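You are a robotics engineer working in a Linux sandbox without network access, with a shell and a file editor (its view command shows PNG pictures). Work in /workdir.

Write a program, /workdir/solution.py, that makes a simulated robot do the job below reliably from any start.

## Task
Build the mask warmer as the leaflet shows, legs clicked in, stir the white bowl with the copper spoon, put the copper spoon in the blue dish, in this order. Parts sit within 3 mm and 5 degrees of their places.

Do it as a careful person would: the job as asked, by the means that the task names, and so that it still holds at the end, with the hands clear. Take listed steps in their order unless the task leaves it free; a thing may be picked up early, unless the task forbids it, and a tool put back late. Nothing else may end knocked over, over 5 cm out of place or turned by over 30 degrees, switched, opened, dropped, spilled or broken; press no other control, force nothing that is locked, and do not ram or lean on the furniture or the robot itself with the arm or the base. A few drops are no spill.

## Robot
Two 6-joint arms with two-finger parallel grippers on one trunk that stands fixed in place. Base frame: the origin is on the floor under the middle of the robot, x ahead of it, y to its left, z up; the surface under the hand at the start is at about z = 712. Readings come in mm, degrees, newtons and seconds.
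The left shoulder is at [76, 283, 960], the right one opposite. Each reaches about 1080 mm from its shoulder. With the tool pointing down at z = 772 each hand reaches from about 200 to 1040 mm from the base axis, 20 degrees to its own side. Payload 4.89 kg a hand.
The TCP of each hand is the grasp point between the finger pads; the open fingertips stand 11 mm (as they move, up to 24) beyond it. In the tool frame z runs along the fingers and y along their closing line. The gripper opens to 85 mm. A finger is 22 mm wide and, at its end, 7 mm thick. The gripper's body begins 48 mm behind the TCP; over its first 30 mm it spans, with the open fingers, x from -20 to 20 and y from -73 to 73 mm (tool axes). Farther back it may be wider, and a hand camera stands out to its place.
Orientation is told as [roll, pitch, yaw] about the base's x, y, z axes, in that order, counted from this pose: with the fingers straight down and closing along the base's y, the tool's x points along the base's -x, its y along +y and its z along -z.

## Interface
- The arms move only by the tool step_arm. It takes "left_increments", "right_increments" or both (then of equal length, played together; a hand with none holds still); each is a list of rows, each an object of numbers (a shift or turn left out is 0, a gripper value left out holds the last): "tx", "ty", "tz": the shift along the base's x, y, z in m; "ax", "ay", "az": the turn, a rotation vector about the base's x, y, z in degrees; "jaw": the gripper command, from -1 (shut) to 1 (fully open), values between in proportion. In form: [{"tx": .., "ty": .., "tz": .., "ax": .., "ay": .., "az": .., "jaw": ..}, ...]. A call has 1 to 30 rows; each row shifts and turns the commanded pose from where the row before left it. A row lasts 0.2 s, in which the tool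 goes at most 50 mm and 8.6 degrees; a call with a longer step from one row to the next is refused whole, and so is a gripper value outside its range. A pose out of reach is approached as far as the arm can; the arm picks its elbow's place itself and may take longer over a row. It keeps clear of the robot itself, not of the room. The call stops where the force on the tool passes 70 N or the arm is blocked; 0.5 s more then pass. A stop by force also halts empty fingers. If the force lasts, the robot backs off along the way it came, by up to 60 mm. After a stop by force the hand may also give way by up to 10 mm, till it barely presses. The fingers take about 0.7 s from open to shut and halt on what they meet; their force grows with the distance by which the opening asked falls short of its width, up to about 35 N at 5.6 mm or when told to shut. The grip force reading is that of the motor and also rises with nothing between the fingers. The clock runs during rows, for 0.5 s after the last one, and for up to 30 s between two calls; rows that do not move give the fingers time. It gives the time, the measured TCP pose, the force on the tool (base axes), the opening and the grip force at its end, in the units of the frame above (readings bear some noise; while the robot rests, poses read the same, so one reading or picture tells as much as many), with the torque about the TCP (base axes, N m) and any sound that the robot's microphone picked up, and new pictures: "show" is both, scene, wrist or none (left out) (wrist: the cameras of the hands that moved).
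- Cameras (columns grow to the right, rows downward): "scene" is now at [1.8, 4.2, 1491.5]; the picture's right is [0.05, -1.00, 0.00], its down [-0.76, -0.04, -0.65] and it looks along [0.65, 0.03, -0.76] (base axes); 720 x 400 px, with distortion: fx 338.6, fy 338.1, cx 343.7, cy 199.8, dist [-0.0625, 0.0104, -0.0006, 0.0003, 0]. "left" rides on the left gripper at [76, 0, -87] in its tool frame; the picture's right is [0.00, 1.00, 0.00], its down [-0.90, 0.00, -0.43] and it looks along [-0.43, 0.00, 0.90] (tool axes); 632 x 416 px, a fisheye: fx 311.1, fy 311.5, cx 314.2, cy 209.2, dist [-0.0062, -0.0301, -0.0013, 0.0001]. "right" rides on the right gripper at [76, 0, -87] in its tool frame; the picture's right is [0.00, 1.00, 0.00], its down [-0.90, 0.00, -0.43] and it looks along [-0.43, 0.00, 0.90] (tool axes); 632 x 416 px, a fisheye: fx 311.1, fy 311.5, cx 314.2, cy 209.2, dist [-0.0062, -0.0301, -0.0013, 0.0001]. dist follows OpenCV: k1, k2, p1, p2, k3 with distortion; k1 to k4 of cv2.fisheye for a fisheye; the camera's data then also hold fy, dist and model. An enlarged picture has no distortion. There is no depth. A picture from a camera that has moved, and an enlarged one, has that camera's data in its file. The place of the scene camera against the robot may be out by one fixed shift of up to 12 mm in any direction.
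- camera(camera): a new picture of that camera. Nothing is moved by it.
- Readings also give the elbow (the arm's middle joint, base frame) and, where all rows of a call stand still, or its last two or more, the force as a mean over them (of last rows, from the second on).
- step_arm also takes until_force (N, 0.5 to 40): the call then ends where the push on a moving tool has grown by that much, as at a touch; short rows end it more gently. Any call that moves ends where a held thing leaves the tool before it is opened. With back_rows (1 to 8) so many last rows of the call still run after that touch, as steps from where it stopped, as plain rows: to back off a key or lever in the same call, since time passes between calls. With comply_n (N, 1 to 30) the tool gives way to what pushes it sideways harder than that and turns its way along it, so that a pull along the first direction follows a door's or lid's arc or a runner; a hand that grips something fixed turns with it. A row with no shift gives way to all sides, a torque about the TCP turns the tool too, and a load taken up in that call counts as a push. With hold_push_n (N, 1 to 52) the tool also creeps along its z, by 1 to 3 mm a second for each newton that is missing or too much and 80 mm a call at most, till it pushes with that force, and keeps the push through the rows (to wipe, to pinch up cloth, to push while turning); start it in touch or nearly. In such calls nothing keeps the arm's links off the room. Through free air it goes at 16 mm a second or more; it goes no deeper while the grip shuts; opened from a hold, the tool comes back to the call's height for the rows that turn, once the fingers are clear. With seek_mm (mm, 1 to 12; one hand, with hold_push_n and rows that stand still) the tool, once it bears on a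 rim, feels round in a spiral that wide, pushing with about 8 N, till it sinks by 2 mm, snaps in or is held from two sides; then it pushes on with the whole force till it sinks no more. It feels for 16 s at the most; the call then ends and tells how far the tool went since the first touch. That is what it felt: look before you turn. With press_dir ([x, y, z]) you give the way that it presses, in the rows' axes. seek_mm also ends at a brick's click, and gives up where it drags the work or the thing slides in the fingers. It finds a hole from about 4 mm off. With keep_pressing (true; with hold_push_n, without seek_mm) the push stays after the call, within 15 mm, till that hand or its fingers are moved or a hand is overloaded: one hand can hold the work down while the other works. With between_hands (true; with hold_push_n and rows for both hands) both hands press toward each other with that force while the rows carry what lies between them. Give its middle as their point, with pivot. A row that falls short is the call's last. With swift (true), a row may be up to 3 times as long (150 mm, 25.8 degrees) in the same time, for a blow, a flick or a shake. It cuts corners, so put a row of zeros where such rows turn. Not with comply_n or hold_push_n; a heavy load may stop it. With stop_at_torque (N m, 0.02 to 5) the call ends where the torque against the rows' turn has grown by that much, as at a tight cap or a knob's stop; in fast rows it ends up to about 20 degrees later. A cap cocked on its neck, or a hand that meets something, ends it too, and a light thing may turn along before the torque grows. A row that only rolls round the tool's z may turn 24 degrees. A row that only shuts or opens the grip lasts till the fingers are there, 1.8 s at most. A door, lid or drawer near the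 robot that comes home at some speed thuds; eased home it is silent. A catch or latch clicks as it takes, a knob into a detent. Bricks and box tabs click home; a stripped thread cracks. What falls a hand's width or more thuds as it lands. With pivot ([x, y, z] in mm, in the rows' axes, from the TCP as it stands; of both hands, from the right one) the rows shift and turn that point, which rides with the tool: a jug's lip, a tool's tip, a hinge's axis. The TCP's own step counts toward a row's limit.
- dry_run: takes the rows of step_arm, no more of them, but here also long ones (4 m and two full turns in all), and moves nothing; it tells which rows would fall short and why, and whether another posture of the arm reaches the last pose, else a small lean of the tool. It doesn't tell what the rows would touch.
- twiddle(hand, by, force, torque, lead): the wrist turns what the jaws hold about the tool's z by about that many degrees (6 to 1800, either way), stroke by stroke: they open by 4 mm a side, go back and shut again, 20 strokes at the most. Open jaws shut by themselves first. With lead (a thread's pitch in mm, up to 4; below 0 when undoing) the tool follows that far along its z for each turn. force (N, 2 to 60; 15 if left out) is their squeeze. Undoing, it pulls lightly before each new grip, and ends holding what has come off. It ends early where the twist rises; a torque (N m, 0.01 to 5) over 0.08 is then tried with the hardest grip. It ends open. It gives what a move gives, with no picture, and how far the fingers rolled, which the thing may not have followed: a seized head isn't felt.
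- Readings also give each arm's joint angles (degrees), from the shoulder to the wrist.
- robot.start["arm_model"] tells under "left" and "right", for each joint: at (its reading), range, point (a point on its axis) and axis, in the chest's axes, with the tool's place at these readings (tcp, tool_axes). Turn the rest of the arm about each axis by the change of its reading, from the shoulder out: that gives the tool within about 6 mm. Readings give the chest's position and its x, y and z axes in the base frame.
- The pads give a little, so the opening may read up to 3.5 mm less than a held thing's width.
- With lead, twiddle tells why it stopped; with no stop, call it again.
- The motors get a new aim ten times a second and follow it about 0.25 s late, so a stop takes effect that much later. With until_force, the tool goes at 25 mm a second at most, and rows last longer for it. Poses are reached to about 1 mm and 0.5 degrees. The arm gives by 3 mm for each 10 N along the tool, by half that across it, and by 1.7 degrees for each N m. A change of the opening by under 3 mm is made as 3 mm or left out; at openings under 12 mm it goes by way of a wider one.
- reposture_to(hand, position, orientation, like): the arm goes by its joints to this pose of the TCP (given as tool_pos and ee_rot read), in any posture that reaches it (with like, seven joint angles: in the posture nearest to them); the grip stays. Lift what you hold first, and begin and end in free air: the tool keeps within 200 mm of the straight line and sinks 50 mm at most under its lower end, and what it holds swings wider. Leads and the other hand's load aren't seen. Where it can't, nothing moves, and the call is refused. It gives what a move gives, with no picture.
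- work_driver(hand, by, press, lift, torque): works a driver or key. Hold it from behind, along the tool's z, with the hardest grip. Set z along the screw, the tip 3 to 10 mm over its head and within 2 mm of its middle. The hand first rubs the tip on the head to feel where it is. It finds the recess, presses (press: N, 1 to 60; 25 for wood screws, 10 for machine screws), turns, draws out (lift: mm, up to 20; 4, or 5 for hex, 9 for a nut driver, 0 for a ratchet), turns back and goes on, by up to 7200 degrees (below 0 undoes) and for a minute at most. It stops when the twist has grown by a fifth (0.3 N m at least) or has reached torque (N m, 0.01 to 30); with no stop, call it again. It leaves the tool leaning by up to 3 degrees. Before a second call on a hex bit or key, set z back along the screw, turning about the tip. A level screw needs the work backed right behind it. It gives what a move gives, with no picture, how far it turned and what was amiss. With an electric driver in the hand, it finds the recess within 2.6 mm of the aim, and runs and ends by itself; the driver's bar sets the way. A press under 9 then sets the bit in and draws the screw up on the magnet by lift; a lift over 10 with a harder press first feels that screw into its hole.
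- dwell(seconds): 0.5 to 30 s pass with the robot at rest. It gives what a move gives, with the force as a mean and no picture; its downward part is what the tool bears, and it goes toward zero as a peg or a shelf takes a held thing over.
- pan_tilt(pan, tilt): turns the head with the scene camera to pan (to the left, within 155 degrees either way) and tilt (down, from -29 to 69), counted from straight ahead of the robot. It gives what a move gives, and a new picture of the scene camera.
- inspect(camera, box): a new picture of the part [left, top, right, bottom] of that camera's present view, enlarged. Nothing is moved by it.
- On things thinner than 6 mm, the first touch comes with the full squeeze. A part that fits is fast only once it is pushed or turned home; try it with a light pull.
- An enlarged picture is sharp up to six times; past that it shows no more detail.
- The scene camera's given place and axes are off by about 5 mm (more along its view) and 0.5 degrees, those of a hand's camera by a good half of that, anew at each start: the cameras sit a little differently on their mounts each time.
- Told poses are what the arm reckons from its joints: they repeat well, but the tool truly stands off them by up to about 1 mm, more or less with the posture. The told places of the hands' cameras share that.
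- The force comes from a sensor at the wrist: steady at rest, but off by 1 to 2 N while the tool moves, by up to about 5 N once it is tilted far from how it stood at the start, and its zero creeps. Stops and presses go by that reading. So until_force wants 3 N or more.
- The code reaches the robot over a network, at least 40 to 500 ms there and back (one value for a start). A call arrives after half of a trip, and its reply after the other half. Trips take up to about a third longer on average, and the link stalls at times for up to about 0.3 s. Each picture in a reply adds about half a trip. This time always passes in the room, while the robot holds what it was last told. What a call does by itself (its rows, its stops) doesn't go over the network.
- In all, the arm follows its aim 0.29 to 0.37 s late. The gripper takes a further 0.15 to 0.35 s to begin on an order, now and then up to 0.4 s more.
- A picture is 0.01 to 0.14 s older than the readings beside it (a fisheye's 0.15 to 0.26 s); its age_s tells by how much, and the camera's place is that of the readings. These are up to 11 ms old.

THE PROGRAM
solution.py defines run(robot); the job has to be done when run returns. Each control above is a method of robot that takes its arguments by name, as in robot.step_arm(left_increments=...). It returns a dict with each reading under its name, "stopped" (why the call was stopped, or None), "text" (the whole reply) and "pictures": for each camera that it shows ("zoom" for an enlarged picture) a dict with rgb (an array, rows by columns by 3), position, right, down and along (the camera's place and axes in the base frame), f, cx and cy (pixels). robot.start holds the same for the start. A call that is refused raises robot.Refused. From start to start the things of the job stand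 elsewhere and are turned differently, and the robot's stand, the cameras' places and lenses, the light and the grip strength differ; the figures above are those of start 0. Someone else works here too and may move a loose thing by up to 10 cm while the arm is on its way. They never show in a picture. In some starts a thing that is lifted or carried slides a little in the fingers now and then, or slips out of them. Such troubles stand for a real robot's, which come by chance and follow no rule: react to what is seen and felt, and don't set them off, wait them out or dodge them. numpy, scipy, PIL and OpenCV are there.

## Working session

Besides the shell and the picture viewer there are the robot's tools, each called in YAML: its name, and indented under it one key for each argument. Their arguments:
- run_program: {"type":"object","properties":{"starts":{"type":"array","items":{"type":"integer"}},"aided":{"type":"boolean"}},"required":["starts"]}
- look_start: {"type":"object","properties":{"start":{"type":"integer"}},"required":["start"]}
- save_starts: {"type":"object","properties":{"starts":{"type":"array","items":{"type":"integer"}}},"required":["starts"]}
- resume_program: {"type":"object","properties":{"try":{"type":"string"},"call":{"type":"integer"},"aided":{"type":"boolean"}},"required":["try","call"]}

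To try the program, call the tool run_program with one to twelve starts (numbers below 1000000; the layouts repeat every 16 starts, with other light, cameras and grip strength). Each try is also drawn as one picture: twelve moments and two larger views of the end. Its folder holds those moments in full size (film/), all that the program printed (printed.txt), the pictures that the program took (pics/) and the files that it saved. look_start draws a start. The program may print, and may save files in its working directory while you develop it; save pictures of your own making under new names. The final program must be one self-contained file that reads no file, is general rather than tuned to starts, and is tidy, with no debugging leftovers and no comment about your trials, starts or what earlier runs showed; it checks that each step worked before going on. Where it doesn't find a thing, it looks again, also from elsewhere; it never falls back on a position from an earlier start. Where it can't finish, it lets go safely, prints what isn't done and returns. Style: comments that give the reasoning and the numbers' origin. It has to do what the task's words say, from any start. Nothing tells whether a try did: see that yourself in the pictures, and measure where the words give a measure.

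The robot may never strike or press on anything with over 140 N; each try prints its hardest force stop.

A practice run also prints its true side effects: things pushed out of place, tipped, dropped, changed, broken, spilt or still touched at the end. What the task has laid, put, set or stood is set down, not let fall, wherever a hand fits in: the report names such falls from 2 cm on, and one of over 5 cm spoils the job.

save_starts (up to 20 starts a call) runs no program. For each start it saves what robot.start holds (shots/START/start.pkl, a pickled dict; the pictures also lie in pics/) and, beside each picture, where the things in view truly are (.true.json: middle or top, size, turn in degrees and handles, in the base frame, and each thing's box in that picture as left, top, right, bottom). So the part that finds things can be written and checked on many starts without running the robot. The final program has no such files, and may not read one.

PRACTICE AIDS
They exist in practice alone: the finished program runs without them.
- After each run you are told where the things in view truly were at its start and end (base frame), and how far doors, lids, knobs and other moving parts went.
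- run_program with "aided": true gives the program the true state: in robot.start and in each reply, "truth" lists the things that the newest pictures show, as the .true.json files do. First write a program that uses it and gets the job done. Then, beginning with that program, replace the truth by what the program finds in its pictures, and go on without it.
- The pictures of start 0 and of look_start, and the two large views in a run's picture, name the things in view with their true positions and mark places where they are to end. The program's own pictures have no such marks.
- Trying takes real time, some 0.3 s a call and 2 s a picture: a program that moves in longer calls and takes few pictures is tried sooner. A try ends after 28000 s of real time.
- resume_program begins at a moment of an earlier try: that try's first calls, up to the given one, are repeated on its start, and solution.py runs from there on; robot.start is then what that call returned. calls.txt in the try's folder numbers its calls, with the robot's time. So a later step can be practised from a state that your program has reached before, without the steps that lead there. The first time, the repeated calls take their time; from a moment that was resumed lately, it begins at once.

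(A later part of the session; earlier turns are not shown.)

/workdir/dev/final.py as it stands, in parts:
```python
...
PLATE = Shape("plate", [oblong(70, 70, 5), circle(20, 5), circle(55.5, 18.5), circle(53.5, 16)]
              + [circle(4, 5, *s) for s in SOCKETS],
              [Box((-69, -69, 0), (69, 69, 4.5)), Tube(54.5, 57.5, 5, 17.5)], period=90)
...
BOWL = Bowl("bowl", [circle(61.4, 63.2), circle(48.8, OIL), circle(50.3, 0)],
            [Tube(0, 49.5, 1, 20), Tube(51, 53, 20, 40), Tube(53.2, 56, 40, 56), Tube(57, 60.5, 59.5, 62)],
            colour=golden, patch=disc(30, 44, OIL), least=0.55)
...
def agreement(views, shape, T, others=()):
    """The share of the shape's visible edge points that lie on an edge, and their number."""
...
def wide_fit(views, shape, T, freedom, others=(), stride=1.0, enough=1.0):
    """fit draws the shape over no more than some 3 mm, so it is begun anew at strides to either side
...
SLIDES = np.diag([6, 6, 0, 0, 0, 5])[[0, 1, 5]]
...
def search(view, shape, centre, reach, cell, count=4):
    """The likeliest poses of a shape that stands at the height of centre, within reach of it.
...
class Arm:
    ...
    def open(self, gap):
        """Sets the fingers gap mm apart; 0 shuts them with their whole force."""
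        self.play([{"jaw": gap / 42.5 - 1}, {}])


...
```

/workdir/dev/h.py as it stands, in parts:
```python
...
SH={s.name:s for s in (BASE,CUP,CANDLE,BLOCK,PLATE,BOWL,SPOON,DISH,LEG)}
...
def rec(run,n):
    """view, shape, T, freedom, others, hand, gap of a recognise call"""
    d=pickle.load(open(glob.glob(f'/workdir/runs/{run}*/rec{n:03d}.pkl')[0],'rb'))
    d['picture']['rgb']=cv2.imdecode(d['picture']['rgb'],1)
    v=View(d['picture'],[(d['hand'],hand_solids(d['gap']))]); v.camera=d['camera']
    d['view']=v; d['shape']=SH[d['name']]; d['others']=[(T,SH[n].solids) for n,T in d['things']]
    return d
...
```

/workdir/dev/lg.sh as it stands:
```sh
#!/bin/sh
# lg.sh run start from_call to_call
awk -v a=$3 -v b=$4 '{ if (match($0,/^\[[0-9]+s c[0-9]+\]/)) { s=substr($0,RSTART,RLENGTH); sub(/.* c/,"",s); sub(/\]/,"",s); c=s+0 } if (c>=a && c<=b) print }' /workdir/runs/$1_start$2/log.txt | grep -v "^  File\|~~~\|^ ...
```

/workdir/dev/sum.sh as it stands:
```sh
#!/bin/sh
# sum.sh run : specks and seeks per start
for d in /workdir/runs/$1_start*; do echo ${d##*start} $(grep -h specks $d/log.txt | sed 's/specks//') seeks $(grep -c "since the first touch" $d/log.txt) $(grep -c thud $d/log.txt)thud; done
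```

run_program:
  starts: [66,67,68,69,70,71,72,73,74,75,76,77]

```text
start 66: the program ran to its end; ended at 704 s after 307 calls; force stops 0; side effects: none; picture: runs/052_start66/film.png
truly, at the start (base frame, mm): red candle cup middle [446.0, -98.0, 727.0], turned 139.0 degrees; beeswax candle middle [385.0, -167.0, 732.0], turned -36.0 degrees; warming plate middle [898.0, 80.0, 721.0], turned 164.0 degrees; white bowl middle [536.0, -250.0, 744.0], turned -60.0 degrees; brass leg middle [775.0, 164.0, 765.0], turned -61.0 degrees; brass leg middle [731.0, 141.0, 765.0], turned -61.0 degrees; brass leg middle [687.0, 117.0, 765.0], turned -61.0 degrees; brass leg middle [643.0, 93.0, 765.0], turned -61.0 degrees; copper spoon middle [533.0, 0.0, 720.0], turned 87.0 degrees; blue dish top [372.0, -305.0, 715.0], turned -40.0 degrees; leaflet middle [767.0, -386.0, 845.0], turned -142.0 degrees; leg block middle [709.0, 129.0, 722.0], turned -151.0 degrees; warmer base middle [662.0, -110.0, 722.0], turned -135.0 degrees; blue dish middle [372.0, -305.0, 719.0], turned -40.0 degrees; flat oil bottle middle [406.0, -495.0, 721.0], turned -55.0 degrees; wrapped shea bar middle [340.0, -439.0, 722.0], turned -127.0 degrees
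truly, at the end (base frame, mm): red candle cup middle [660.0, -109.0, 734.0], turned 153.0 degrees; beeswax candle middle [660.0, -109.0, 743.0], turned -22.0 degrees; warming plate middle [660.0, -109.0, 807.0], turned 135.0 degrees; white bowl middle [659.0, -110.0, 835.0], turned -47.0 degrees; brass leg middle [587.0, -109.0, 766.0], turned -80.0 degrees; brass leg middle [661.0, -36.0, 766.0], turned -79.0 degrees; brass leg middle [660.0, -183.0, 766.0], turned -80.0 degrees; brass leg middle [734.0, -110.0, 766.0], turned -80.0 degrees; copper spoon middle [373.0, -308.0, 724.0], turned -39.0 degrees; blue dish top [372.0, -305.0, 715.0], turned -40.0 degrees; second window handle middle [697.0, -758.0, 1077.0], turned to 0.0 degrees (shut 0.0, open 90.0); pink gift box left front ear middle [301.0, -641.0, 713.0], turned to -0.0 degrees (shut 90.0, open 0.0)
truly, parts that move: second window handle turns from 0 (shut) to 90 (open) degrees: 0 at the start, 0 to 0 on the way, 0 at the end; pink gift box left front ear turns from 90 (shut) to 0 (open) degrees: -0 at the start, -0 to -0 on the way, -0 at the end; pink gift box inner wall turns from 90 (shut) to 0 (open) degrees: 0 at the start, 0 to 0 on the way, 0 at the end; pink gift box right front ear turns from 90 (shut) to 0 (open) degrees: -0 at the start, -0 to -0 on the way, -0 at the end; pink gift box wall top turns from 90 (shut) to 0 (open) degrees: -0 at the start, -0 to -0 on the way, -0 at the end
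cpu 100 [] | The job is done.

start 67: the program ran to its end; ended at 703 s after 268 calls; force stops 0; side effects: none; picture: runs/052_start67/film.png
truly, at the start (base frame, mm): red candle cup middle [593.0, -43.0, 727.0], turned 33.0 degrees; beeswax candle middle [599.0, 66.0, 732.0], turned -105.0 degrees; warming plate middle [967.0, 117.0, 721.0], turned 62.0 degrees; white bowl middle [664.0, -142.0, 744.0], turned 40.0 degrees; brass leg middle [892.0, 292.0, 765.0], turned -46.0 degrees; brass leg middle [856.0, 257.0, 765.0], turned -46.0 degrees; brass leg middle [820.0, 223.0, 765.0], turned -46.0 degrees; brass leg middle [784.0, 188.0, 765.0], turned -46.0 degrees; copper spoon middle [715.0, 69.0, 720.0], turned 37.0 degrees; blue dish top [539.0, -254.0, 715.0], turned -34.0 degrees; blue dish middle [539.0, -254.0, 719.0], turned -34.0 degrees; wrapped shea bar middle [482.0, -368.0, 722.0], turned -127.0 degrees; flat oil bottle middle [547.0, -424.0, 721.0], turned -55.0 degrees; honey tin middle [418.0, -312.0, 722.0], turned -135.0 degrees; leg block middle [838.0, 240.0, 722.0], turned -136.0 degrees; warmer base middle [803.0, -40.0, 722.0], turned -135.0 degrees
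truly, at the end (base frame, mm): red candle cup middle [802.0, -40.0, 734.0], turned 48.0 degrees; beeswax candle middle [803.0, -40.0, 743.0], turned -120.0 degrees; warming plate middle [803.0, -40.0, 807.0], turned 45.0 degrees; white bowl middle [803.0, -40.0, 835.0], turned 24.0 degrees; brass leg middle [729.0, -40.0, 766.0], turned -79.0 degrees; brass leg middle [803.0, 34.0, 766.0], turned -65.0 degrees; brass leg middle [803.0, -113.0, 766.0], turned -81.0 degrees; brass leg middle [876.0, -40.0, 766.0], turned -65.0 degrees; copper spoon middle [540.0, -258.0, 724.0], turned -35.0 degrees; blue dish top [539.0, -254.0, 715.0], turned -34.0 degrees; pink gift box left side middle [374.0, -640.0, 713.0], turned to 0.0 degrees (shut 90.0, open 0.0); pink gift box middle [295.0, -562.0, 713.0], turned 135.0 degrees; pink gift box left back ear middle [306.0, -707.0, 713.0], turned to 0.0 degrees (shut 90.0, open 0.0); pink gift box back wall middle [228.0, -629.0, 713.0], turned to -0.0 degrees (shut 90.0, open 0.0)
truly, parts that move: pink gift box left side turns from 90 (shut) to 0 (open) degrees: 0 at the start, 0 to 0 on the way, 0 at the end; pink gift box left back ear turns from 90 (shut) to 0 (open) degrees: 0 at the start, 0 to 0 on the way, 0 at the end; pink gift box back wall turns from 90 (shut) to 0 (open) degrees: -0 at the start, -0 to -0 on the way, -0 at the end; pink gift box inner wall turns from 90 (shut) to 0 (open) degrees: 0 at the start, 0 to 0 on the way, 0 at the end; pink gift box right front ear turns from 90 (shut) to 0 (open) degrees: -0 at the start, -0 to -0 on the way, -0 at the end; pink gift box wall top turns from 90 (shut) to 0 (open) degrees: -0 at the start, -0 to -0 on the way, -0 at the end
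cpu 63 [] | The job is done.

start 68: the program ran to its end; ended at 689 s after 293 calls; force stops 0; side effects: none; picture: runs/052_start68/film.png
truly, at the start (base frame, mm): red candle cup middle [501.0, -40.0, 727.0], turned -76.0 degrees; beeswax candle middle [463.0, 25.0, 732.0], turned 66.0 degrees; warming plate middle [920.0, 146.0, 721.0], turned -4.0 degrees; white bowl middle [621.0, -111.0, 744.0], turned 25.0 degrees; brass leg middle [885.0, 370.0, 765.0], turned -57.0 degrees; brass leg middle [843.0, 343.0, 765.0], turned -57.0 degrees; brass leg middle [801.0, 316.0, 765.0], turned -57.0 degrees; brass leg middle [759.0, 289.0, 765.0], turned -57.0 degrees; copper spoon middle [611.0, 161.0, 720.0], turned -120.0 degrees; blue dish top [490.0, -185.0, 715.0], turned -42.0 degrees; blue dish middle [490.0, -185.0, 719.0], turned -42.0 degrees; leg block middle [822.0, 329.0, 722.0], turned -147.0 degrees; wrapped shea bar middle [411.0, -298.0, 722.0], turned -127.0 degrees; warmer base middle [733.0, 31.0, 722.0], turned -135.0 degrees; honey tin middle [347.0, -241.0, 722.0], turned -135.0 degrees; flat oil bottle middle [477.0, -354.0, 721.0], turned -55.0 degrees
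truly, at the end (base frame, mm): red candle cup middle [732.0, 31.0, 734.0], turned -62.0 degrees; beeswax candle middle [732.0, 30.0, 743.0], turned 81.0 degrees; warming plate middle [732.0, 32.0, 807.0], turned -45.0 degrees; white bowl middle [731.0, 32.0, 835.0], turned 41.0 degrees; brass leg middle [659.0, 31.0, 766.0], turned -67.0 degrees; brass leg middle [732.0, 105.0, 766.0], turned -67.0 degrees; brass leg middle [733.0, -42.0, 766.0], turned -87.0 degrees; brass leg middle [806.0, 32.0, 766.0], turned -72.0 degrees; copper spoon middle [491.0, -185.0, 724.0], turned 138.0 degrees; blue dish top [490.0, -185.0, 715.0], turned -42.0 degrees; pink gift box left side middle [303.0, -569.0, 713.0], turned to 0.0 degrees (shut 90.0, open 0.0); second window handle middle [767.0, -616.0, 1077.0], turned to 0.0 degrees (shut 0.0, open 90.0); pink gift box left back ear middle [236.0, -636.0, 713.0], turned to 0.0 degrees (shut 90.0, open 0.0)
truly, parts that move: pink gift box left side turns from 90 (shut) to 0 (open) degrees: 0 at the start, 0 to 0 on the way, 0 at the end; second window handle turns from 0 (shut) to 90 (open) degrees: 0 at the start, 0 to 0 on the way, 0 at the end; pink gift box left back ear turns from 90 (shut) to 0 (open) degrees: 0 at the start, 0 to 0 on the way, 0 at the end; pink gift box inner wall turns from 90 (shut) to 0 (open) degrees: 0 at the start, 0 to 0 on the way, 0 at the end; pink gift box wall top turns from 90 (shut) to 0 (open) degrees: -0 at the start, -0 to -0 on the way, -0 at the end
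cpu 75 ['[304s c135] stopped in row 14 (left hand): the held thing left the tool; th'] | The job is done.

start 69: the program ran to its end; ended at 919 s after 337 calls; force stops 0; side effects: none; picture: runs/052_start69/film.png
truly, at the start (base frame, mm): red candle cup middle [396.0, -48.0, 727.0], turned 104.0 degrees; beeswax candle middle [502.0, 161.0, 732.0], turned 141.0 degrees; warming plate middle [808.0, 85.0, 721.0], turned -137.0 degrees; white bowl middle [537.0, -183.0, 744.0], turned 62.0 degrees; brass leg middle [781.0, 356.0, 765.0], turned -25.0 degrees; brass leg middle [760.0, 311.0, 765.0], turned -25.0 degrees; brass leg middle [739.0, 265.0, 765.0], turned -25.0 degrees; brass leg middle [718.0, 220.0, 765.0], turned -25.0 degrees; copper spoon middle [557.0, 87.0, 720.0], turned 44.0 degrees; blue dish top [386.0, -249.0, 715.0], turned -41.0 degrees; leg block middle [749.0, 288.0, 722.0], turned -115.0 degrees; purple nozzle middle [923.0, 378.0, 736.0], turned -45.0 degrees; white spray top middle [1001.0, 314.0, 776.0], turned -45.0 degrees; clear spray cover middle [969.0, 424.0, 724.0], turned -45.0 degrees; red tip cap middle [941.0, 501.0, 722.0], turned -45.0 degrees; black dropper middle [1040.0, 353.0, 787.0], turned -45.0 degrees
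truly, at the end (base frame, mm): red candle cup middle [624.0, -4.0, 734.0], turned 124.0 degrees; beeswax candle middle [624.0, -3.0, 743.0], turned 126.0 degrees; warming plate middle [625.0, -5.0, 807.0], turned -135.0 degrees; white bowl middle [623.0, -6.0, 835.0], turned 77.0 degrees; brass leg middle [552.0, -5.0, 766.0], turned -58.0 degrees; brass leg middle [625.0, 69.0, 766.0], turned -44.0 degrees; brass leg middle [625.0, -78.0, 766.0], turned -58.0 degrees; brass leg middle [699.0, -4.0, 766.0], turned -46.0 degrees; copper spoon middle [385.0, -250.0, 724.0], turned 142.0 degrees; blue dish top [386.0, -249.0, 715.0], turned -41.0 degrees; second window handle middle [661.0, -652.0, 1077.0], turned to 0.0 degrees (shut 0.0, open 90.0); second window sash middle [522.0, -898.0, 1390.0], turned to 0.0 degrees (shut 0.0, open 80.0); pink gift box left front ear middle [266.0, -536.0, 713.0], turned to -0.0 degrees (shut 90.0, open 0.0)
truly, parts that move: second window handle turns from 0 (shut) to 90 (open) degrees: 0 at the start, 0 to 0 on the way, 0 at the end; second window sash turns from 0 (shut) to 80 (open) degrees: 0 at the start, 0 to 0 on the way, 0 at the end; pink gift box left front ear turns from 90 (shut) to 0 (open) degrees: -0 at the start, -0 to -0 on the way, -0 at the end; pink gift box inner wall turns from 90 (shut) to 0 (open) degrees: 0 at the start, 0 to 0 on the way, 0 at the end; pink gift box wall top turns from 90 (shut) to 0 (open) degrees: -0 at the start, -0 to -0 on the way, -0 at the end
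cpu 133 ['[114s c34] stopped in row 12 (left hand): the held thing left the tool; the', '[198s c65] the cup did not go into its place'] | The job is done.

start 70: the program ran to its end; ended at 1272 s after 430 calls; force stops 0; side effects: none; picture: runs/052_start70/film.png
truly, at the start (base frame, mm): red candle cup middle [394.0, -53.0, 727.0], turned -57.0 degrees; beeswax candle middle [433.0, 25.0, 732.0], turned 4.0 degrees; warming plate middle [803.0, 92.0, 721.0], turned -146.0 degrees; white bowl middle [547.0, -179.0, 744.0], turned 115.0 degrees; brass leg middle [767.0, 299.0, 765.0], turned -31.0 degrees; brass leg middle [741.0, 256.0, 765.0], turned -31.0 degrees; brass leg middle [715.0, 213.0, 765.0], turned -31.0 degrees; brass leg middle [690.0, 170.0, 765.0], turned -31.0 degrees; copper spoon middle [578.0, 76.0, 720.0], turned 41.0 degrees; blue dish top [367.0, -253.0, 715.0], turned -43.0 degrees; leg block middle [728.0, 234.0, 722.0], turned -121.0 degrees; leaflet middle [783.0, -269.0, 845.0], turned -129.0 degrees; warmer base middle [662.0, -40.0, 722.0], turned -135.0 degrees; blue dish middle [367.0, -253.0, 719.0], turned -43.0 degrees
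truly, at the end (base frame, mm): red candle cup middle [661.0, -39.0, 734.0], turned -42.0 degrees; beeswax candle middle [661.0, -39.0, 743.0], turned 4.0 degrees; warming plate middle [660.0, -40.0, 807.0], turned -135.0 degrees; white bowl middle [662.0, -39.0, 835.0], turned 116.0 degrees; brass leg middle [588.0, -40.0, 766.0], turned -56.0 degrees; brass leg middle [661.0, 34.0, 766.0], turned -42.0 degrees; brass leg middle [662.0, -113.0, 766.0], turned -66.0 degrees; brass leg middle [735.0, -40.0, 766.0], turned -45.0 degrees; copper spoon middle [578.0, 76.0, 720.0], turned 41.0 degrees; blue dish top [367.0, -253.0, 715.0], turned -43.0 degrees; second window handle middle [696.0, -688.0, 1077.0], turned to 0.0 degrees (shut 0.0, open 90.0); pink gift box left front ear middle [301.0, -571.0, 713.0], turned to -0.0 degrees (shut 90.0, open 0.0); pink gift box left side middle [232.0, -640.0, 713.0], turned to 0.0 degrees (shut 90.0, open 0.0)
truly, parts that move: second window handle turns from 0 (shut) to 90 (open) degrees: 0 at the start, 0 to 0 on the way, 0 at the end; pink gift box left front ear turns from 90 (shut) to 0 (open) degrees: -0 at the start, -0 to -0 on the way, -0 at the end; pink gift box left side turns from 90 (shut) to 0 (open) degrees: 0 at the start, 0 to 0 on the way, 0 at the end
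cpu 258 ['[496s c213] the bowl does not sit in its place', '[616s c248] the plate was not found', '[744s c283] the plate was not found', '[871s c319] the plate was not found', '[997s c354] the plate was not found', '[1138s c393] the plate was not found', '[1261s c428] the plate was not found'] | Not done: set the bowl in the ring; stir the bowl; lay the spoon in the dish; check that the warmer

start 71: the program ran to its end; ended at 710 s after 305 calls; force stops 0; side effects: none; picture: runs/052_start71/film.png
truly, at the start (base frame, mm): red candle cup middle [435.0, -36.0, 727.0], turned -125.0 degrees; beeswax candle middle [483.0, 76.0, 732.0], turned 111.0 degrees; warming plate middle [874.0, 86.0, 721.0], turned 122.0 degrees; white bowl middle [595.0, -152.0, 744.0], turned -1.0 degrees; brass leg middle [839.0, 327.0, 765.0], turned -35.0 degrees; brass leg middle [811.0, 286.0, 765.0], turned -35.0 degrees; brass leg middle [782.0, 245.0, 765.0], turned -35.0 degrees; brass leg middle [754.0, 204.0, 765.0], turned -35.0 degrees; copper spoon middle [631.0, 128.0, 720.0], turned 58.0 degrees; blue dish top [370.0, -168.0, 715.0], turned -34.0 degrees; leaflet middle [879.0, -202.0, 845.0], turned -136.0 degrees; warmer base middle [697.0, -4.0, 722.0], turned -135.0 degrees
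truly, at the end (base frame, mm): red candle cup middle [697.0, -5.0, 734.0], turned -125.0 degrees; beeswax candle middle [696.0, -5.0, 743.0], turned 111.0 degrees; warming plate middle [697.0, -4.0, 807.0], turned 135.0 degrees; white bowl middle [696.0, -5.0, 835.0], turned 14.0 degrees; brass leg middle [624.0, -4.0, 766.0], turned -80.0 degrees; brass leg middle [697.0, 69.0, 766.0], turned -42.0 degrees; brass leg middle [697.0, -78.0, 766.0], turned -57.0 degrees; brass leg middle [771.0, -4.0, 766.0], turned -45.0 degrees; copper spoon middle [370.0, -169.0, 724.0], turned 145.0 degrees; blue dish top [370.0, -168.0, 715.0], turned -34.0 degrees; second window handle middle [732.0, -652.0, 1077.0], turned to 0.0 degrees (shut 0.0, open 90.0); pink gift box left side middle [268.0, -605.0, 713.0], turned to 0.0 degrees (shut 90.0, open 0.0); pink gift box left front ear middle [336.0, -536.0, 713.0], turned to -0.0 degrees (shut 90.0, open 0.0)
truly, parts that move: second window handle turns from 0 (shut) to 90 (open) degrees: 0 at the start, 0 to 0 on the way, 0 at the end; pink gift box left side turns from 90 (shut) to 0 (open) degrees: 0 at the start, 0 to 0 on the way, 0 at the end; pink gift box left front ear turns from 90 (shut) to 0 (open) degrees: -0 at the start, -0 to -0 on the way, -0 at the end; pink gift box right front ear turns from 90 (shut) to 0 (open) degrees: -0 at the start, -0 to -0 on the way, -0 at the end; pink gift box inner wall turns from 90 (shut) to 0 (open) degrees: 0 at the start, 0 to 0 on the way, 0 at the end; pink gift box wall top turns from 90 (shut) to 0 (open) degrees: -0 at the start, -0 to -0 on the way, -0 at the end
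cpu 100 [] | The job is done.

start 72: the program ran to its end; ended at 616 s after 264 calls; force stops 0; side effects: none; picture: runs/052_start72/film.png
truly, at the start (base frame, mm): red candle cup middle [549.0, -94.0, 727.0], turned 27.0 degrees; beeswax candle middle [464.0, -51.0, 732.0], turned 40.0 degrees; warming plate middle [997.0, 149.0, 721.0], turned 74.0 degrees; white bowl middle [685.0, -172.0, 744.0], turned 158.0 degrees; brass leg middle [921.0, 298.0, 765.0], turned -38.0 degrees; brass leg middle [891.0, 258.0, 765.0], turned -38.0 degrees; brass leg middle [860.0, 219.0, 765.0], turned -38.0 degrees; brass leg middle [829.0, 179.0, 765.0], turned -38.0 degrees; copper spoon middle [627.0, 135.0, 720.0], turned 41.0 degrees; blue dish top [553.0, -272.0, 715.0], turned -52.0 degrees; blue dish middle [553.0, -272.0, 719.0], turned -52.0 degrees; wrapped shea bar middle [446.0, -333.0, 722.0], turned -127.0 degrees; flat oil bottle middle [512.0, -389.0, 721.0], turned -55.0 degrees; honey tin middle [383.0, -276.0, 722.0], turned -135.0 degrees; pink gift box inner wall middle [366.0, -420.0, 713.0], turned to 0.0 degrees (shut 90.0, open 0.0); warmer base middle [768.0, -4.0, 722.0], turned -135.0 degrees
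truly, at the end (base frame, mm): red candle cup middle [767.0, -4.0, 734.0], turned 42.0 degrees; beeswax candle middle [768.0, -5.0, 743.0], turned 56.0 degrees; warming plate middle [769.0, -4.0, 807.0], turned 45.0 degrees; white bowl middle [768.0, -4.0, 835.0], turned 172.0 degrees; brass leg middle [694.0, -4.0, 766.0], turned -78.0 degrees; brass leg middle [768.0, 69.0, 766.0], turned -42.0 degrees; brass leg middle [768.0, -78.0, 766.0], turned -57.0 degrees; brass leg middle [841.0, -4.0, 766.0], turned -42.0 degrees; copper spoon middle [553.0, -271.0, 724.0], turned -53.0 degrees; blue dish top [553.0, -272.0, 715.0], turned -52.0 degrees; pink gift box left side middle [338.0, -605.0, 713.0], turned to 0.0 degrees (shut 90.0, open 0.0); pink gift box left back ear middle [271.0, -672.0, 713.0], turned to 0.0 degrees (shut 90.0, open 0.0)
truly, parts that move: pink gift box inner wall turns from 90 (shut) to 0 (open) degrees: 0 at the start, 0 to 0 on the way, 0 at the end; pink gift box left side turns from 90 (shut) to 0 (open) degrees: 0 at the start, 0 to 0 on the way, 0 at the end; pink gift box left back ear turns from 90 (shut) to 0 (open) degrees: 0 at the start, 0 to 0 on the way, 0 at the end; pink gift box wall top turns from 90 (shut) to 0 (open) degrees: -0 at the start, -0 to -0 on the way, -0 at the end
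cpu 62 [] | The job is done.

start 73: the program ran to its end; ended at 715 s after 266 calls; force stops 0; side effects: none; picture: runs/052_start73/film.png
truly, at the start (base frame, mm): red candle cup middle [364.0, -101.0, 727.0], turned 2.0 degrees; beeswax candle middle [446.0, -68.0, 732.0], turned -54.0 degrees; warming plate middle [820.0, 42.0, 721.0], turned -74.0 degrees; white bowl middle [545.0, -258.0, 744.0], turned 34.0 degrees; brass leg middle [759.0, 237.0, 765.0], turned -36.0 degrees; brass leg middle [729.0, 196.0, 765.0], turned -36.0 degrees; brass leg middle [699.0, 156.0, 765.0], turned -36.0 degrees; brass leg middle [670.0, 116.0, 765.0], turned -36.0 degrees; copper spoon middle [515.0, 52.0, 720.0], turned 64.0 degrees; blue dish top [324.0, -249.0, 715.0], turned -38.0 degrees; leaflet middle [867.0, -258.0, 845.0], turned -132.0 degrees; warmer base middle [626.0, -75.0, 722.0], turned -135.0 degrees; leg block middle [714.0, 176.0, 722.0], turned -126.0 degrees
truly, at the end (base frame, mm): red candle cup middle [623.0, -75.0, 734.0], turned 18.0 degrees; beeswax candle middle [623.0, -75.0, 743.0], turned -38.0 degrees; warming plate middle [623.0, -75.0, 807.0], turned -45.0 degrees; white bowl middle [622.0, -75.0, 835.0], turned 50.0 degrees; brass leg middle [551.0, -75.0, 766.0], turned -59.0 degrees; brass leg middle [624.0, -1.0, 766.0], turned -60.0 degrees; brass leg middle [625.0, -148.0, 766.0], turned -59.0 degrees; copper spoon middle [320.0, -249.0, 724.0], turned 142.0 degrees; blue dish top [324.0, -249.0, 715.0], turned -38.0 degrees; second window handle middle [661.0, -723.0, 1077.0], turned to 0.0 degrees (shut 0.0, open 90.0); pink gift box left front ear middle [266.0, -606.0, 713.0], turned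 to -0.0 degrees (shut 90.0, open 0.0)
truly, parts that move: second window handle turns from 0 (shut) to 90 (open) degrees: 0 at the start, 0 to 0 on the way, 0 at the end; pink gift box left front ear turns from 90 (shut) to 0 (open) degrees: -0 at the start, -0 to -0 on the way, -0 at the end; pink gift box inner wall turns from 90 (shut) to 0 (open) degrees: 0 at the start, 0 to 0 on the way, 0 at the end; pink gift box wall top turns from 90 (shut) to 0 (open) degrees: -0 at the start, -0 to -0 on the way, -0 at the end
cpu 61 [] | The job is done.

start 74: the program ran to its end; ended at 680 s after 282 calls; force stops 0; side effects: none; picture: runs/052_start74/film.png
truly, at the start (base frame, mm): red candle cup middle [508.0, -147.0, 727.0], turned -2.0 degrees; beeswax candle middle [447.0, -203.0, 732.0], turned 143.0 degrees; warming plate middle [829.0, 1.0, 721.0], turned 165.0 degrees; white bowl middle [581.0, -288.0, 744.0], turned 46.0 degrees; brass leg middle [796.0, 226.0, 765.0], turned -31.0 degrees; brass leg middle [770.0, 183.0, 765.0], turned -31.0 degrees; brass leg middle [744.0, 140.0, 765.0], turned -31.0 degrees; brass leg middle [718.0, 97.0, 765.0], turned -31.0 degrees; copper spoon middle [589.0, -28.0, 720.0], turned 41.0 degrees; blue dish top [435.0, -330.0, 715.0], turned -41.0 degrees; leg block middle [757.0, 162.0, 722.0], turned -121.0 degrees; blue dish middle [435.0, -330.0, 719.0], turned -41.0 degrees; warmer base middle [697.0, -146.0, 722.0], turned -135.0 degrees
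truly, at the end (base frame, mm): red candle cup middle [696.0, -146.0, 734.0], turned 13.0 degrees; beeswax candle middle [697.0, -147.0, 743.0], turned 158.0 degrees; warming plate middle [696.0, -145.0, 807.0], turned 135.0 degrees; white bowl middle [695.0, -146.0, 835.0], turned 60.0 degrees; brass leg middle [623.0, -146.0, 766.0], turned -58.0 degrees; brass leg middle [696.0, -72.0, 766.0], turned -60.0 degrees; brass leg middle [697.0, -219.0, 766.0], turned -45.0 degrees; copper spoon middle [437.0, -335.0, 724.0], turned -40.0 degrees; blue dish top [435.0, -330.0, 715.0], turned -41.0 degrees; pink gift box left front ear middle [336.0, -677.0, 713.0], turned to -0.0 degrees (shut 90.0, open 0.0); pink gift box wall top middle [276.0, -581.0, 713.0], turned to -0.0 degrees (shut 90.0, open 0.0); pink gift box inner wall middle [295.0, -562.0, 713.0], turned to 0.0 degrees (shut 90.0, open 0.0); pink gift box front wall middle [257.0, -600.0, 713.0], turned to -0.0 degrees (shut 90.0, open 0.0); second window handle middle [732.0, -794.0, 1077.0], turned to 0.0 degrees (shut 0.0, open 90.0)
truly, parts that move: pink gift box left front ear turns from 90 (shut) to 0 (open) degrees: -0 at the start, -0 to -0 on the way, -0 at the end; pink gift box wall top turns from 90 (shut) to 0 (open) degrees: -0 at the start, -0 to -0 on the way, -0 at the end; pink gift box inner wall turns from 90 (shut) to 0 (open) degrees: 0 at the start, 0 to 0 on the way, 0 at the end; pink gift box front wall turns from 90 (shut) to 0 (open) degrees: -0 at the start, -0 to -0 on the way, -0 at the end; second window handle turns from 0 (shut) to 90 (open) degrees: 0 at the start, 0 to 0 on the way, 0 at the end; pink gift box right front ear turns from 90 (shut) to 0 (open) degrees: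 -0 at the start, -0 to -0 on the way, -0 at the end
cpu 86 [] | The job is done.

start 75: the program ran to its end; ended at 712 s after 311 calls; force stops 0; side effects: none; picture: runs/052_start75/film.png
truly, at the start (base frame, mm): red candle cup middle [701.0, 137.0, 727.0], turned 115.0 degrees; beeswax candle middle [605.0, -158.0, 732.0], turned 97.0 degrees; warming plate middle [1019.0, 161.0, 721.0], turned -64.0 degrees; white bowl middle [717.0, -220.0, 744.0], turned -47.0 degrees; brass leg middle [881.0, 272.0, 765.0], turned -52.0 degrees; brass leg middle [841.0, 242.0, 765.0], turned -52.0 degrees; brass leg middle [802.0, 211.0, 765.0], turned -52.0 degrees; brass leg middle [762.0, 181.0, 765.0], turned -52.0 degrees; copper spoon middle [572.0, -8.0, 720.0], turned -143.0 degrees; blue dish top [488.0, -209.0, 715.0], turned -43.0 degrees; leg block middle [821.0, 226.0, 722.0], turned -142.0 degrees; blue dish middle [488.0, -209.0, 719.0], turned -43.0 degrees; wrapped shea bar middle [446.0, -333.0, 722.0], turned -127.0 degrees; honey tin middle [383.0, -276.0, 722.0], turned -135.0 degrees; flat oil bottle middle [512.0, -389.0, 721.0], turned -55.0 degrees
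truly, at the end (base frame, mm): red candle cup middle [768.0, -3.0, 734.0], turned 100.0 degrees; beeswax candle middle [769.0, -3.0, 743.0], turned 114.0 degrees; warming plate middle [769.0, -3.0, 807.0], turned -135.0 degrees; white bowl middle [769.0, -4.0, 835.0], turned -62.0 degrees; brass leg middle [695.0, -3.0, 766.0], turned -82.0 degrees; brass leg middle [768.0, 70.0, 766.0], turned -63.0 degrees; brass leg middle [768.0, -77.0, 766.0], turned -78.0 degrees; brass leg middle [842.0, -3.0, 766.0], turned -62.0 degrees; copper spoon middle [493.0, -209.0, 724.0], turned 137.0 degrees; blue dish top [488.0, -209.0, 715.0], turned -43.0 degrees; pink gift box left side middle [338.0, -605.0, 713.0], turned to 0.0 degrees (shut 90.0, open 0.0); pink gift box left back ear middle [271.0, -672.0, 713.0], turned to 0.0 degrees (shut 90.0, open 0.0)
truly, parts that move: pink gift box left side turns from 90 (shut) to 0 (open) degrees: 0 at the start, 0 to 0 on the way, 0 at the end; pink gift box left back ear turns from 90 (shut) to 0 (open) degrees: 0 at the start, 0 to 0 on the way, 0 at the end; pink gift box inner wall turns from 90 (shut) to 0 (open) degrees: 0 at the start, 0 to 0 on the way, 0 at the end; pink gift box right front ear turns from 90 (shut) to 0 (open) degrees: -0 at the start, -0 to -0 on the way, -0 at the end; pink gift box wall top turns from 90 (shut) to 0 (open) degrees: -0 at the start, -0 to -0 on the way, -0 at the end
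cpu 76 ['[137s c53] stopped in row 8 (left hand): the held thing left the tool; the ', '[392s c180] the leg is not in the fingers as it was taken'] | The job is done.

start 76: the program ran to its end; ended at 728 s after 275 calls; force stops 0; side effects: none; picture: runs/052_start76/film.png
truly, at the start (base frame, mm): red candle cup middle [538.0, 78.0, 727.0], turned 156.0 degrees; beeswax candle middle [586.0, -28.0, 732.0], turned -114.0 degrees; warming plate middle [965.0, 187.0, 721.0], turned -45.0 degrees; white bowl middle [684.0, -110.0, 744.0], turned 173.0 degrees; brass leg middle [912.0, 399.0, 765.0], turned -27.0 degrees; brass leg middle [889.0, 354.0, 765.0], turned -27.0 degrees; brass leg middle [866.0, 310.0, 765.0], turned -27.0 degrees; brass leg middle [843.0, 266.0, 765.0], turned -27.0 degrees; copper spoon middle [668.0, 203.0, 720.0], turned -110.0 degrees; blue dish top [486.0, -116.0, 715.0], turned -47.0 degrees; blue dish middle [486.0, -116.0, 719.0], turned -47.0 degrees; honey tin middle [383.0, -206.0, 722.0], turned -135.0 degrees; wrapped shea bar middle [446.0, -262.0, 722.0], turned -127.0 degrees
truly, at the end (base frame, mm): red candle cup middle [766.0, 67.0, 734.0], turned 175.0 degrees; beeswax candle middle [767.0, 67.0, 743.0], turned -97.0 degrees; warming plate middle [767.0, 68.0, 807.0], turned -134.0 degrees; white bowl middle [766.0, 68.0, 835.0], turned -172.0 degrees; brass leg middle [693.0, 66.0, 766.0], turned -45.0 degrees; brass leg middle [766.0, 140.0, 766.0], turned -44.0 degrees; brass leg middle [768.0, -7.0, 766.0], turned -44.0 degrees; brass leg middle [840.0, 68.0, 766.0], turned -44.0 degrees; copper spoon middle [484.0, -116.0, 724.0], turned 133.0 degrees; blue dish top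 [486.0, -116.0, 715.0], turned -47.0 degrees; pink gift box left back ear middle [271.0, -601.0, 713.0], turned to 0.0 degrees (shut 90.0, open 0.0); pink gift box left side middle [338.0, -534.0, 713.0], turned to 0.0 degrees (shut 90.0, open 0.0)
truly, parts that move: pink gift box left back ear turns from 90 (shut) to 0 (open) degrees: 0 at the start, 0 to 0 on the way, 0 at the end; pink gift box left side turns from 90 (shut) to 0 (open) degrees: 0 at the start, 0 to 0 on the way, 0 at the end; pink gift box inner wall turns from 90 (shut) to 0 (open) degrees: 0 at the start, 0 to 0 on the way, 0 at the end; pink gift box right front ear turns from 90 (shut) to 0 (open) degrees: -0 at the start, -0 to -0 on the way, -0 at the end; pink gift box wall top turns from 90 (shut) to 0 (open) degrees: -0 at the start, -0 to -0 on the way, -0 at the end
cpu 67 ['[95s c27] the cup is no longer there'] | The job is done.

start 77: the program ran to its end; ended at 702 s after 307 calls; force stops 0; side effects: none; picture: runs/052_start77/film.png
truly, at the start (base frame, mm): red candle cup middle [586.0, -27.0, 727.0], turned -84.0 degrees; beeswax candle middle [579.0, -226.0, 732.0], turned -135.0 degrees; warming plate middle [957.0, 68.0, 721.0], turned -103.0 degrees; white bowl middle [702.0, -263.0, 744.0], turned -30.0 degrees; brass leg middle [871.0, 288.0, 765.0], turned -25.0 degrees; brass leg middle [850.0, 243.0, 765.0], turned -25.0 degrees; brass leg middle [828.0, 198.0, 765.0], turned -25.0 degrees; brass leg middle [807.0, 153.0, 765.0], turned -25.0 degrees; copper spoon middle [684.0, 79.0, 720.0], turned 176.0 degrees; blue dish top [495.0, -288.0, 715.0], turned -51.0 degrees; flat oil bottle middle [512.0, -460.0, 721.0], turned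 -55.0 degrees; blue dish middle [495.0, -288.0, 719.0], turned -51.0 degrees; wrapped shea bar middle [446.0, -404.0, 722.0], turned -127.0 degrees; leaflet middle [979.0, -299.0, 845.0], turned -140.0 degrees; second window handle middle [803.0, -723.0, 1077.0], turned to 0.0 degrees (shut 0.0, open 90.0); honey tin middle [383.0, -347.0, 722.0], turned -135.0 degrees
truly, at the end (base frame, mm): red candle cup middle [767.0, -74.0, 734.0], turned -84.0 degrees; beeswax candle middle [768.0, -75.0, 743.0], turned -105.0 degrees; warming plate middle [768.0, -73.0, 807.0], turned -135.0 degrees; white bowl middle [768.0, -74.0, 835.0], turned -45.0 degrees; brass leg middle [694.0, -75.0, 766.0], turned -57.0 degrees; brass leg middle [767.0, -1.0, 766.0], turned -30.0 degrees; brass leg middle [768.0, -148.0, 766.0], turned -45.0 degrees; brass leg middle [841.0, -74.0, 766.0], turned -45.0 degrees; copper spoon middle [496.0, -291.0, 724.0], turned -51.0 degrees; blue dish top [495.0, -288.0, 715.0], turned -51.0 degrees; pink gift box left side middle [339.0, -675.0, 713.0], turned to 0.0 degrees (shut 90.0, open 0.0); pink gift box middle [260.0, -597.0, 713.0], turned 135.0 degrees; pink gift box left front ear middle [407.0, -606.0, 713.0], turned to -0.0 degrees (shut 90.0, open 0.0); pink gift box front wall middle [328.0, -529.0, 713.0], turned to -0.0 degrees (shut 90.0, open 0.0)
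truly, parts that move: second window handle turns from 0 (shut) to 90 (open) degrees: 0 at the start, 0 to 0 on the way, 0 at the end; pink gift box left side turns from 90 (shut) to 0 (open) degrees: 0 at the start, 0 to 0 on the way, 0 at the end; pink gift box left front ear turns from 90 (shut) to 0 (open) degrees: -0 at the start, -0 to -0 on the way, -0 at the end; pink gift box front wall turns from 90 (shut) to 0 (open) degrees: -0 at the start, -0 to -0 on the way, -0 at the end; pink gift box inner wall turns from 90 (shut) to 0 (open) degrees: 0 at the start, 0 to 0 on the way, 0 at the end; pink gift box right front ear turns from 90 (shut) to 0 (open) degrees: -0 at the start, -0 to -0 on the way, -0 at the end; pink gift box wall top turns from 90 (shut) to 0 (open) degrees: -0 at the start, -0 to -0 on the way, -0 at the end
cpu 90 [] | The job is done.
```

```bash
cd /workdir/dev; ./sum.sh 052; ./lg.sh 052 70 196 232 170 | cut -c1-170 | head -32
```

```text
66 before 0.255 [-0.3 0.5] after 0.0 w 12.0 [-0.2 0.6] seeks 0 0thud
67 before 0.28 [ 1.3 -0.3] after 0.0 w 11.8 [ 1.2 -0.3] seeks 0 0thud
68 before 0.253 [ 0.3 -0.3] after 0.0 w 12.0 [ 0.3 -0.4] seeks 1 0thud
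69 before 0.262 [-1.1 0.3] after 0.0 w 11.7 [-1.1 0.7] seeks 1 0thud
70 seeks 0 0thud
71 before 0.259 [0.5 0.8] after 0.0 w 12.0 [0.7 0.8] seeks 0 0thud
72 before 0.255 [1.1 0.6] after 0.0 w 12.0 [1.4 0.6] seeks 0 0thud
73 before 0.261 [-0.7 0.3] after 0.0 w 12.0 [-0.6 0.4] seeks 0 0thud
74 before 0.266 [0.8 0.8] after 0.001 w 11.9 [0.8 0.4] seeks 1 0thud
75 before 0.272 [0.1 0.9] after 0.0 w 11.9 [0.1 0.8] seeks 1 0thud
76 before 0.258 [-0.6 0.8] after 0.0 w 11.9 [-0.6 1.2] seeks 0 0thud
77 before 0.265 [ 0.7 -0.1] after 0.0 w 12.0 [0.8 0.1] seeks 0 0thud
[456s c196] creep (False, ([-0.3, -0.5, 0. ]), [0.2, 0.2, 0.3], '')
[456s c197] #57 confirm bowl ok (547.2,-179.9,712.0 y-5.2 t0.0) d=[ 0. -0.2 0. ] r=[ 0. 0. -5.2] ag=0.74/130 col=0.62
[459s c198] [505.4, -221.9, 777.0] w 8.1 g 24.3 F [1.0, 0.6, 0.9] []
[462s c200] #58 check_load bowl ok (543.2,-184.1,739.2 y-1.7 t2.7) d=[-3.4 -3.2 -1.2] r=[-1.1 1.6 -1.7] ag=0.91/124 col=0.67
 in hand bowl [-3.4 -3.2 -1.2] [1.9 0. 1.7] w 7.8 slide 3.4
[462s c200] bring [-36. 655. -7.]
[470s c202] #59 confirm plate ok (659.1,-41.6,798.0 y44.4 t0.0) d=[-1. -1. 0.] r=[ 0. 0. -0.6] ag=0.73/194 col=1.00
[470s c203] #60 check_load bowl ok (656.2,-45.2,823.7 y-0.3 t6.5) d=[-3.5 -5.4 -8.2] r=[-5.4 4.1 -0.5] ag=0.85/127 col=0.67
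 in hand bowl [-3.5 -5.4 -8.2] [ 6.7 -0.8 0.3] w 7.8 slide 2.3
[477s c205] #61 confirm plate ok (658.9,-41.2,798.0 y44.5 t0.0) d=[-0.2 0.4 0. ] r=[0. 0. 0.1] ag=0.76/199 col=1.00
[477s c206] #62 check_load bowl ok (657.3,-42.2,830.9 y-0.1 t1.7) d=[-2.1 -0.5 -0.6] r=[-0.7 1.7 0.6] ag=0.78/125 col=0.63
 in hand bowl [-2.1 -0.5 -0.6] [ 1.7 0.9 -0.2] w 7.8 slide 1.0
[483s c207] line_up [-0.3 -0.2 19.3]
[486s c208] creep (True, ([0.5, 0.4, 5.1]), [1.0, 0.0, -1.9], '(659.3,-41.0,805.2 y-0.6 t0.2)')
[496s c213] #63 check_seated bowl ok (661.2,-39.0,803.7 y-0.5 t0.5) d=[2.2 2.2 0.7] r=[ 0.5 0.1 -0. ] ag=0.93/180 col=0.79
[496s c213] TROUBLE the bowl does not sit in its place
Trouble (set the bowl in the ring): the bowl does not sit in its place
[504s c217] #64 spot plate NO (659.9,-40.1,798.0 y44.9 t0.0) d=[-0.4 -0.3 0. ] r=[ 0. 0. -1.] ag=0.56/485 col=1.00
[504s c217] #65 spot plate NO (688.4,-67.5,798.0 y45.9 t0.0) d=[0.1 0.3 0. ] r=[0. 0. 0.1] ag=0.39/503 col=1.00
 ranked plate 1 [(0.45, '(658.0,-37.9,807.0 y44.9 t0.0)'), (0.42, '(710.6,-99.7,712.0 y44.9 t0.0)'), (0.35, '(608.4,9.0,807.0 y42.3 t0.0)')]
[516s c221] #66 borne_out plate NO (658.3,-37.3,807.0 y44.2 t0.0) d=[0.4 0.6 0. ] r=[ 0. 0. -0.7] ag=0.40/508 col=1.00
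[516s c221] #67 borne_out plate NO (659.6,-41.6,798.2 y44.8 t5.4) d=[ 0.5 -2.1 -4.4] r=[-3.4 -0.2 -0.1] ag=0.50/481 col=1.00
[516s c221] #68 borne_out plate NO (686.3,-66.1,807.0 y45.3 t0.0) d=[-0. -0.2 0. ] r=[0. 0. 0.1] ag=0.34/505 col=1.00
 ranked plate 1 []
 ranked plate 1 [(0.49, '(855.9,-129.4,712.0 y69.7 t0.0)'), (0.39, '(686.2,-67.6,807.0 y44.9 t0.0)'), (0.37, '(708.5,-99.4,710.9 y44.3 t2.1)')]
[533s c225] #69 borne_out plate NO (855.9,-129.4,712.0 y68.9 t0.0) d=[-0.1 -0.1 0. ] r=[ 0. 0. -0.8] ag=0.24/508 col=1.00
[533s c225] #70 borne_out plate NO (855.5,-129.9,711.8 y69.2 t2.7) d=[-0.2 -0.4 -0.2] r=[-0.8 -0.1 -0.1] ag=0.23/508 col=1.00
 ranked plate 1 []
 ranked plate 1 [(0.43, '(732.8,30.3,712.0 y37.9 t0.0)'), (0.42, '(660.4,-3.4,807.0 y57.9 t0.0)'), (0.39, '(692.2,-27.5,807.0 y23.2 t0.0)')]
[552s c230] #71 borne_out plate NO (732.3,29.4,712.0 y38.0 t0.0) d=[-0.5 -0.8 0. ] r=[0. 0. 0.1] ag=0.11/339 col=1.00
[552s c230] #72 borne_out plate NO (733.1,30.3,710.3 y38.5 t1.7) d=[-0.3 -0.4 -0.9] r=[ 1.1 -0.6 0.3] ag=0.11/339 col=1.00
 ranked plate 1 []
```

```bash
cd /workdir/dev; cat > t19.py <<'EOF'
exec(open('h.py').read())
import re
TR={37:(0,0),45:(0,0),55:(-1,1),58:(0,0),59:(1,-1),60:(-1,1),61:(-1,0),62:(0,-1),63:(-2,0),64:(-1,0),65:(-1,1),66:(-1,-1),67:(0,0),68:(-1,0),69:(-2,-1),70:(2,1),71:(-1,-1),72:(-1,0),73:(-1,0),74:(-1,-1),75:(0,-1),76:(-1,0),77:(0,-1)}
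E=[]
for f in sorted(glob.glob('/workdir/runs/04[78]_start*/log.txt')+glob.glob('/workdir/runs/052_start*/log.txt')):
    run=f.split('/')[3]; s=int(run.split('start')[1])
    m=re.search(r'#(\d+) check_seated bowl',open(f).read())
    d=rec(run,int(m[1])); v=[d['view']]
    Pl=[T for n,T in d['things'] if n=='plate'][0]
    o=[(T,SH[n].solids) for n,T in d['things'] if n!='plate']+[(d['F'],BOWL.solids)]
    Q=wide_fit(v,PLATE,Pl,SLIDES,o,0.3,0.8); a=agreement(v,PLATE,Q,o)
    old=(d['F']-Pl)[:2,3]; new=(d['F']-Q)[:2,3]; E.append((old-TR[s],new-TR[s]))
    print(s,TR[s],'old',old.round(1),'new',new.round(1),round(a[0],2),a[1],'dz',round(d['F'][2,3]-d['T'][2,3],1))
E=np.array(E); print(E.mean(0),E.std(0))
EOF
python t19.py
```

```text
37 (0, 0) old [ 1.1 -0. ] new [ 0.3 -0.7] 0.82 187 dz 0.9
45 (0, 0) old [0.4 1.5] new [0.4 0.5] 0.78 176 dz -0.5
55 (-1, 1) old [-0.1  0.9] new [-0.8  0.5] 0.81 167 dz 0.1
58 (0, 0) old [0.3 0.8] new [-0.5  0.1] 0.74 167 dz 0.4
59 (1, -1) old [ 1.4 -0.8] new [ 0.7 -0.7] 0.88 195 dz -0.2
60 (-1, 1) old [-0.1  0.7] new [-1.3 -0. ] 0.74 185 dz 0.0
61 (-1, 0) old [-1.3  0.4] new [-0.8 -0.4] 0.81 171 dz -0.6
62 (0, -1) old [0.5 0.1] new [-0.1  0.3] 0.85 176 dz 0.3
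63 (-2, 0) old [-0.6  0.1] new [-1.3 -0.7] 0.86 159 dz 0.7
64 (-1, 0) old [0.  1.3] new [-0.4  0.1] 0.78 179 dz 1.1
65 (-1, 1) old [ 0.1 -0.4] new [-0.4 -0. ] 0.84 184 dz -0.2
66 (-1, -1) old [-1.1  0.7] new [-1.5 -0.9] 0.8 166 dz -0.2
67 (0, 0) old [1.1 0.6] new [0.4 0.1] 0.83 189 dz 0.6
68 (-1, 0) old [0.2 0. ] new [-0.5 -0.4] 0.88 171 dz 0.0
69 (-2, -1) old [-1.1 -0.3] new [-1.4 -0.6] 0.78 169 dz 0.1
70 (2, 1) old [2.2 2.2] new [1.1 1.5] 0.77 199 dz 0.7
71 (-1, -1) old [-0.2  0.8] new [-0.5 -0.6] 0.78 174 dz 0.1
72 (-1, 0) old [0.4 1.1] new [0.  0.5] 0.8 180 dz -0.0
73 (-1, 0) old [-0.8 -0.2] new [-0.9 -0.7] 0.83 159 dz -0.2
74 (-1, -1) old [-0.1  0.9] new [-0.8 -0.1] 0.7 164 dz 1.1
75 (0, -1) old [1.  0.4] new [ 0.1 -0.8] 0.83 162 dz 0.1
76 (-1, 0) old [-0.1  1. ] new [-0.9  0.4] 0.8 183 dz -0.2
77 (0, -1) old [0.2 0.5] new [-0.1 -0.5] 0.82 167 dz -0.3
[[0.72 0.71]
 [0.17 0.04]] [[0.46 0.81]
 [0.44 0.6 ]]
```

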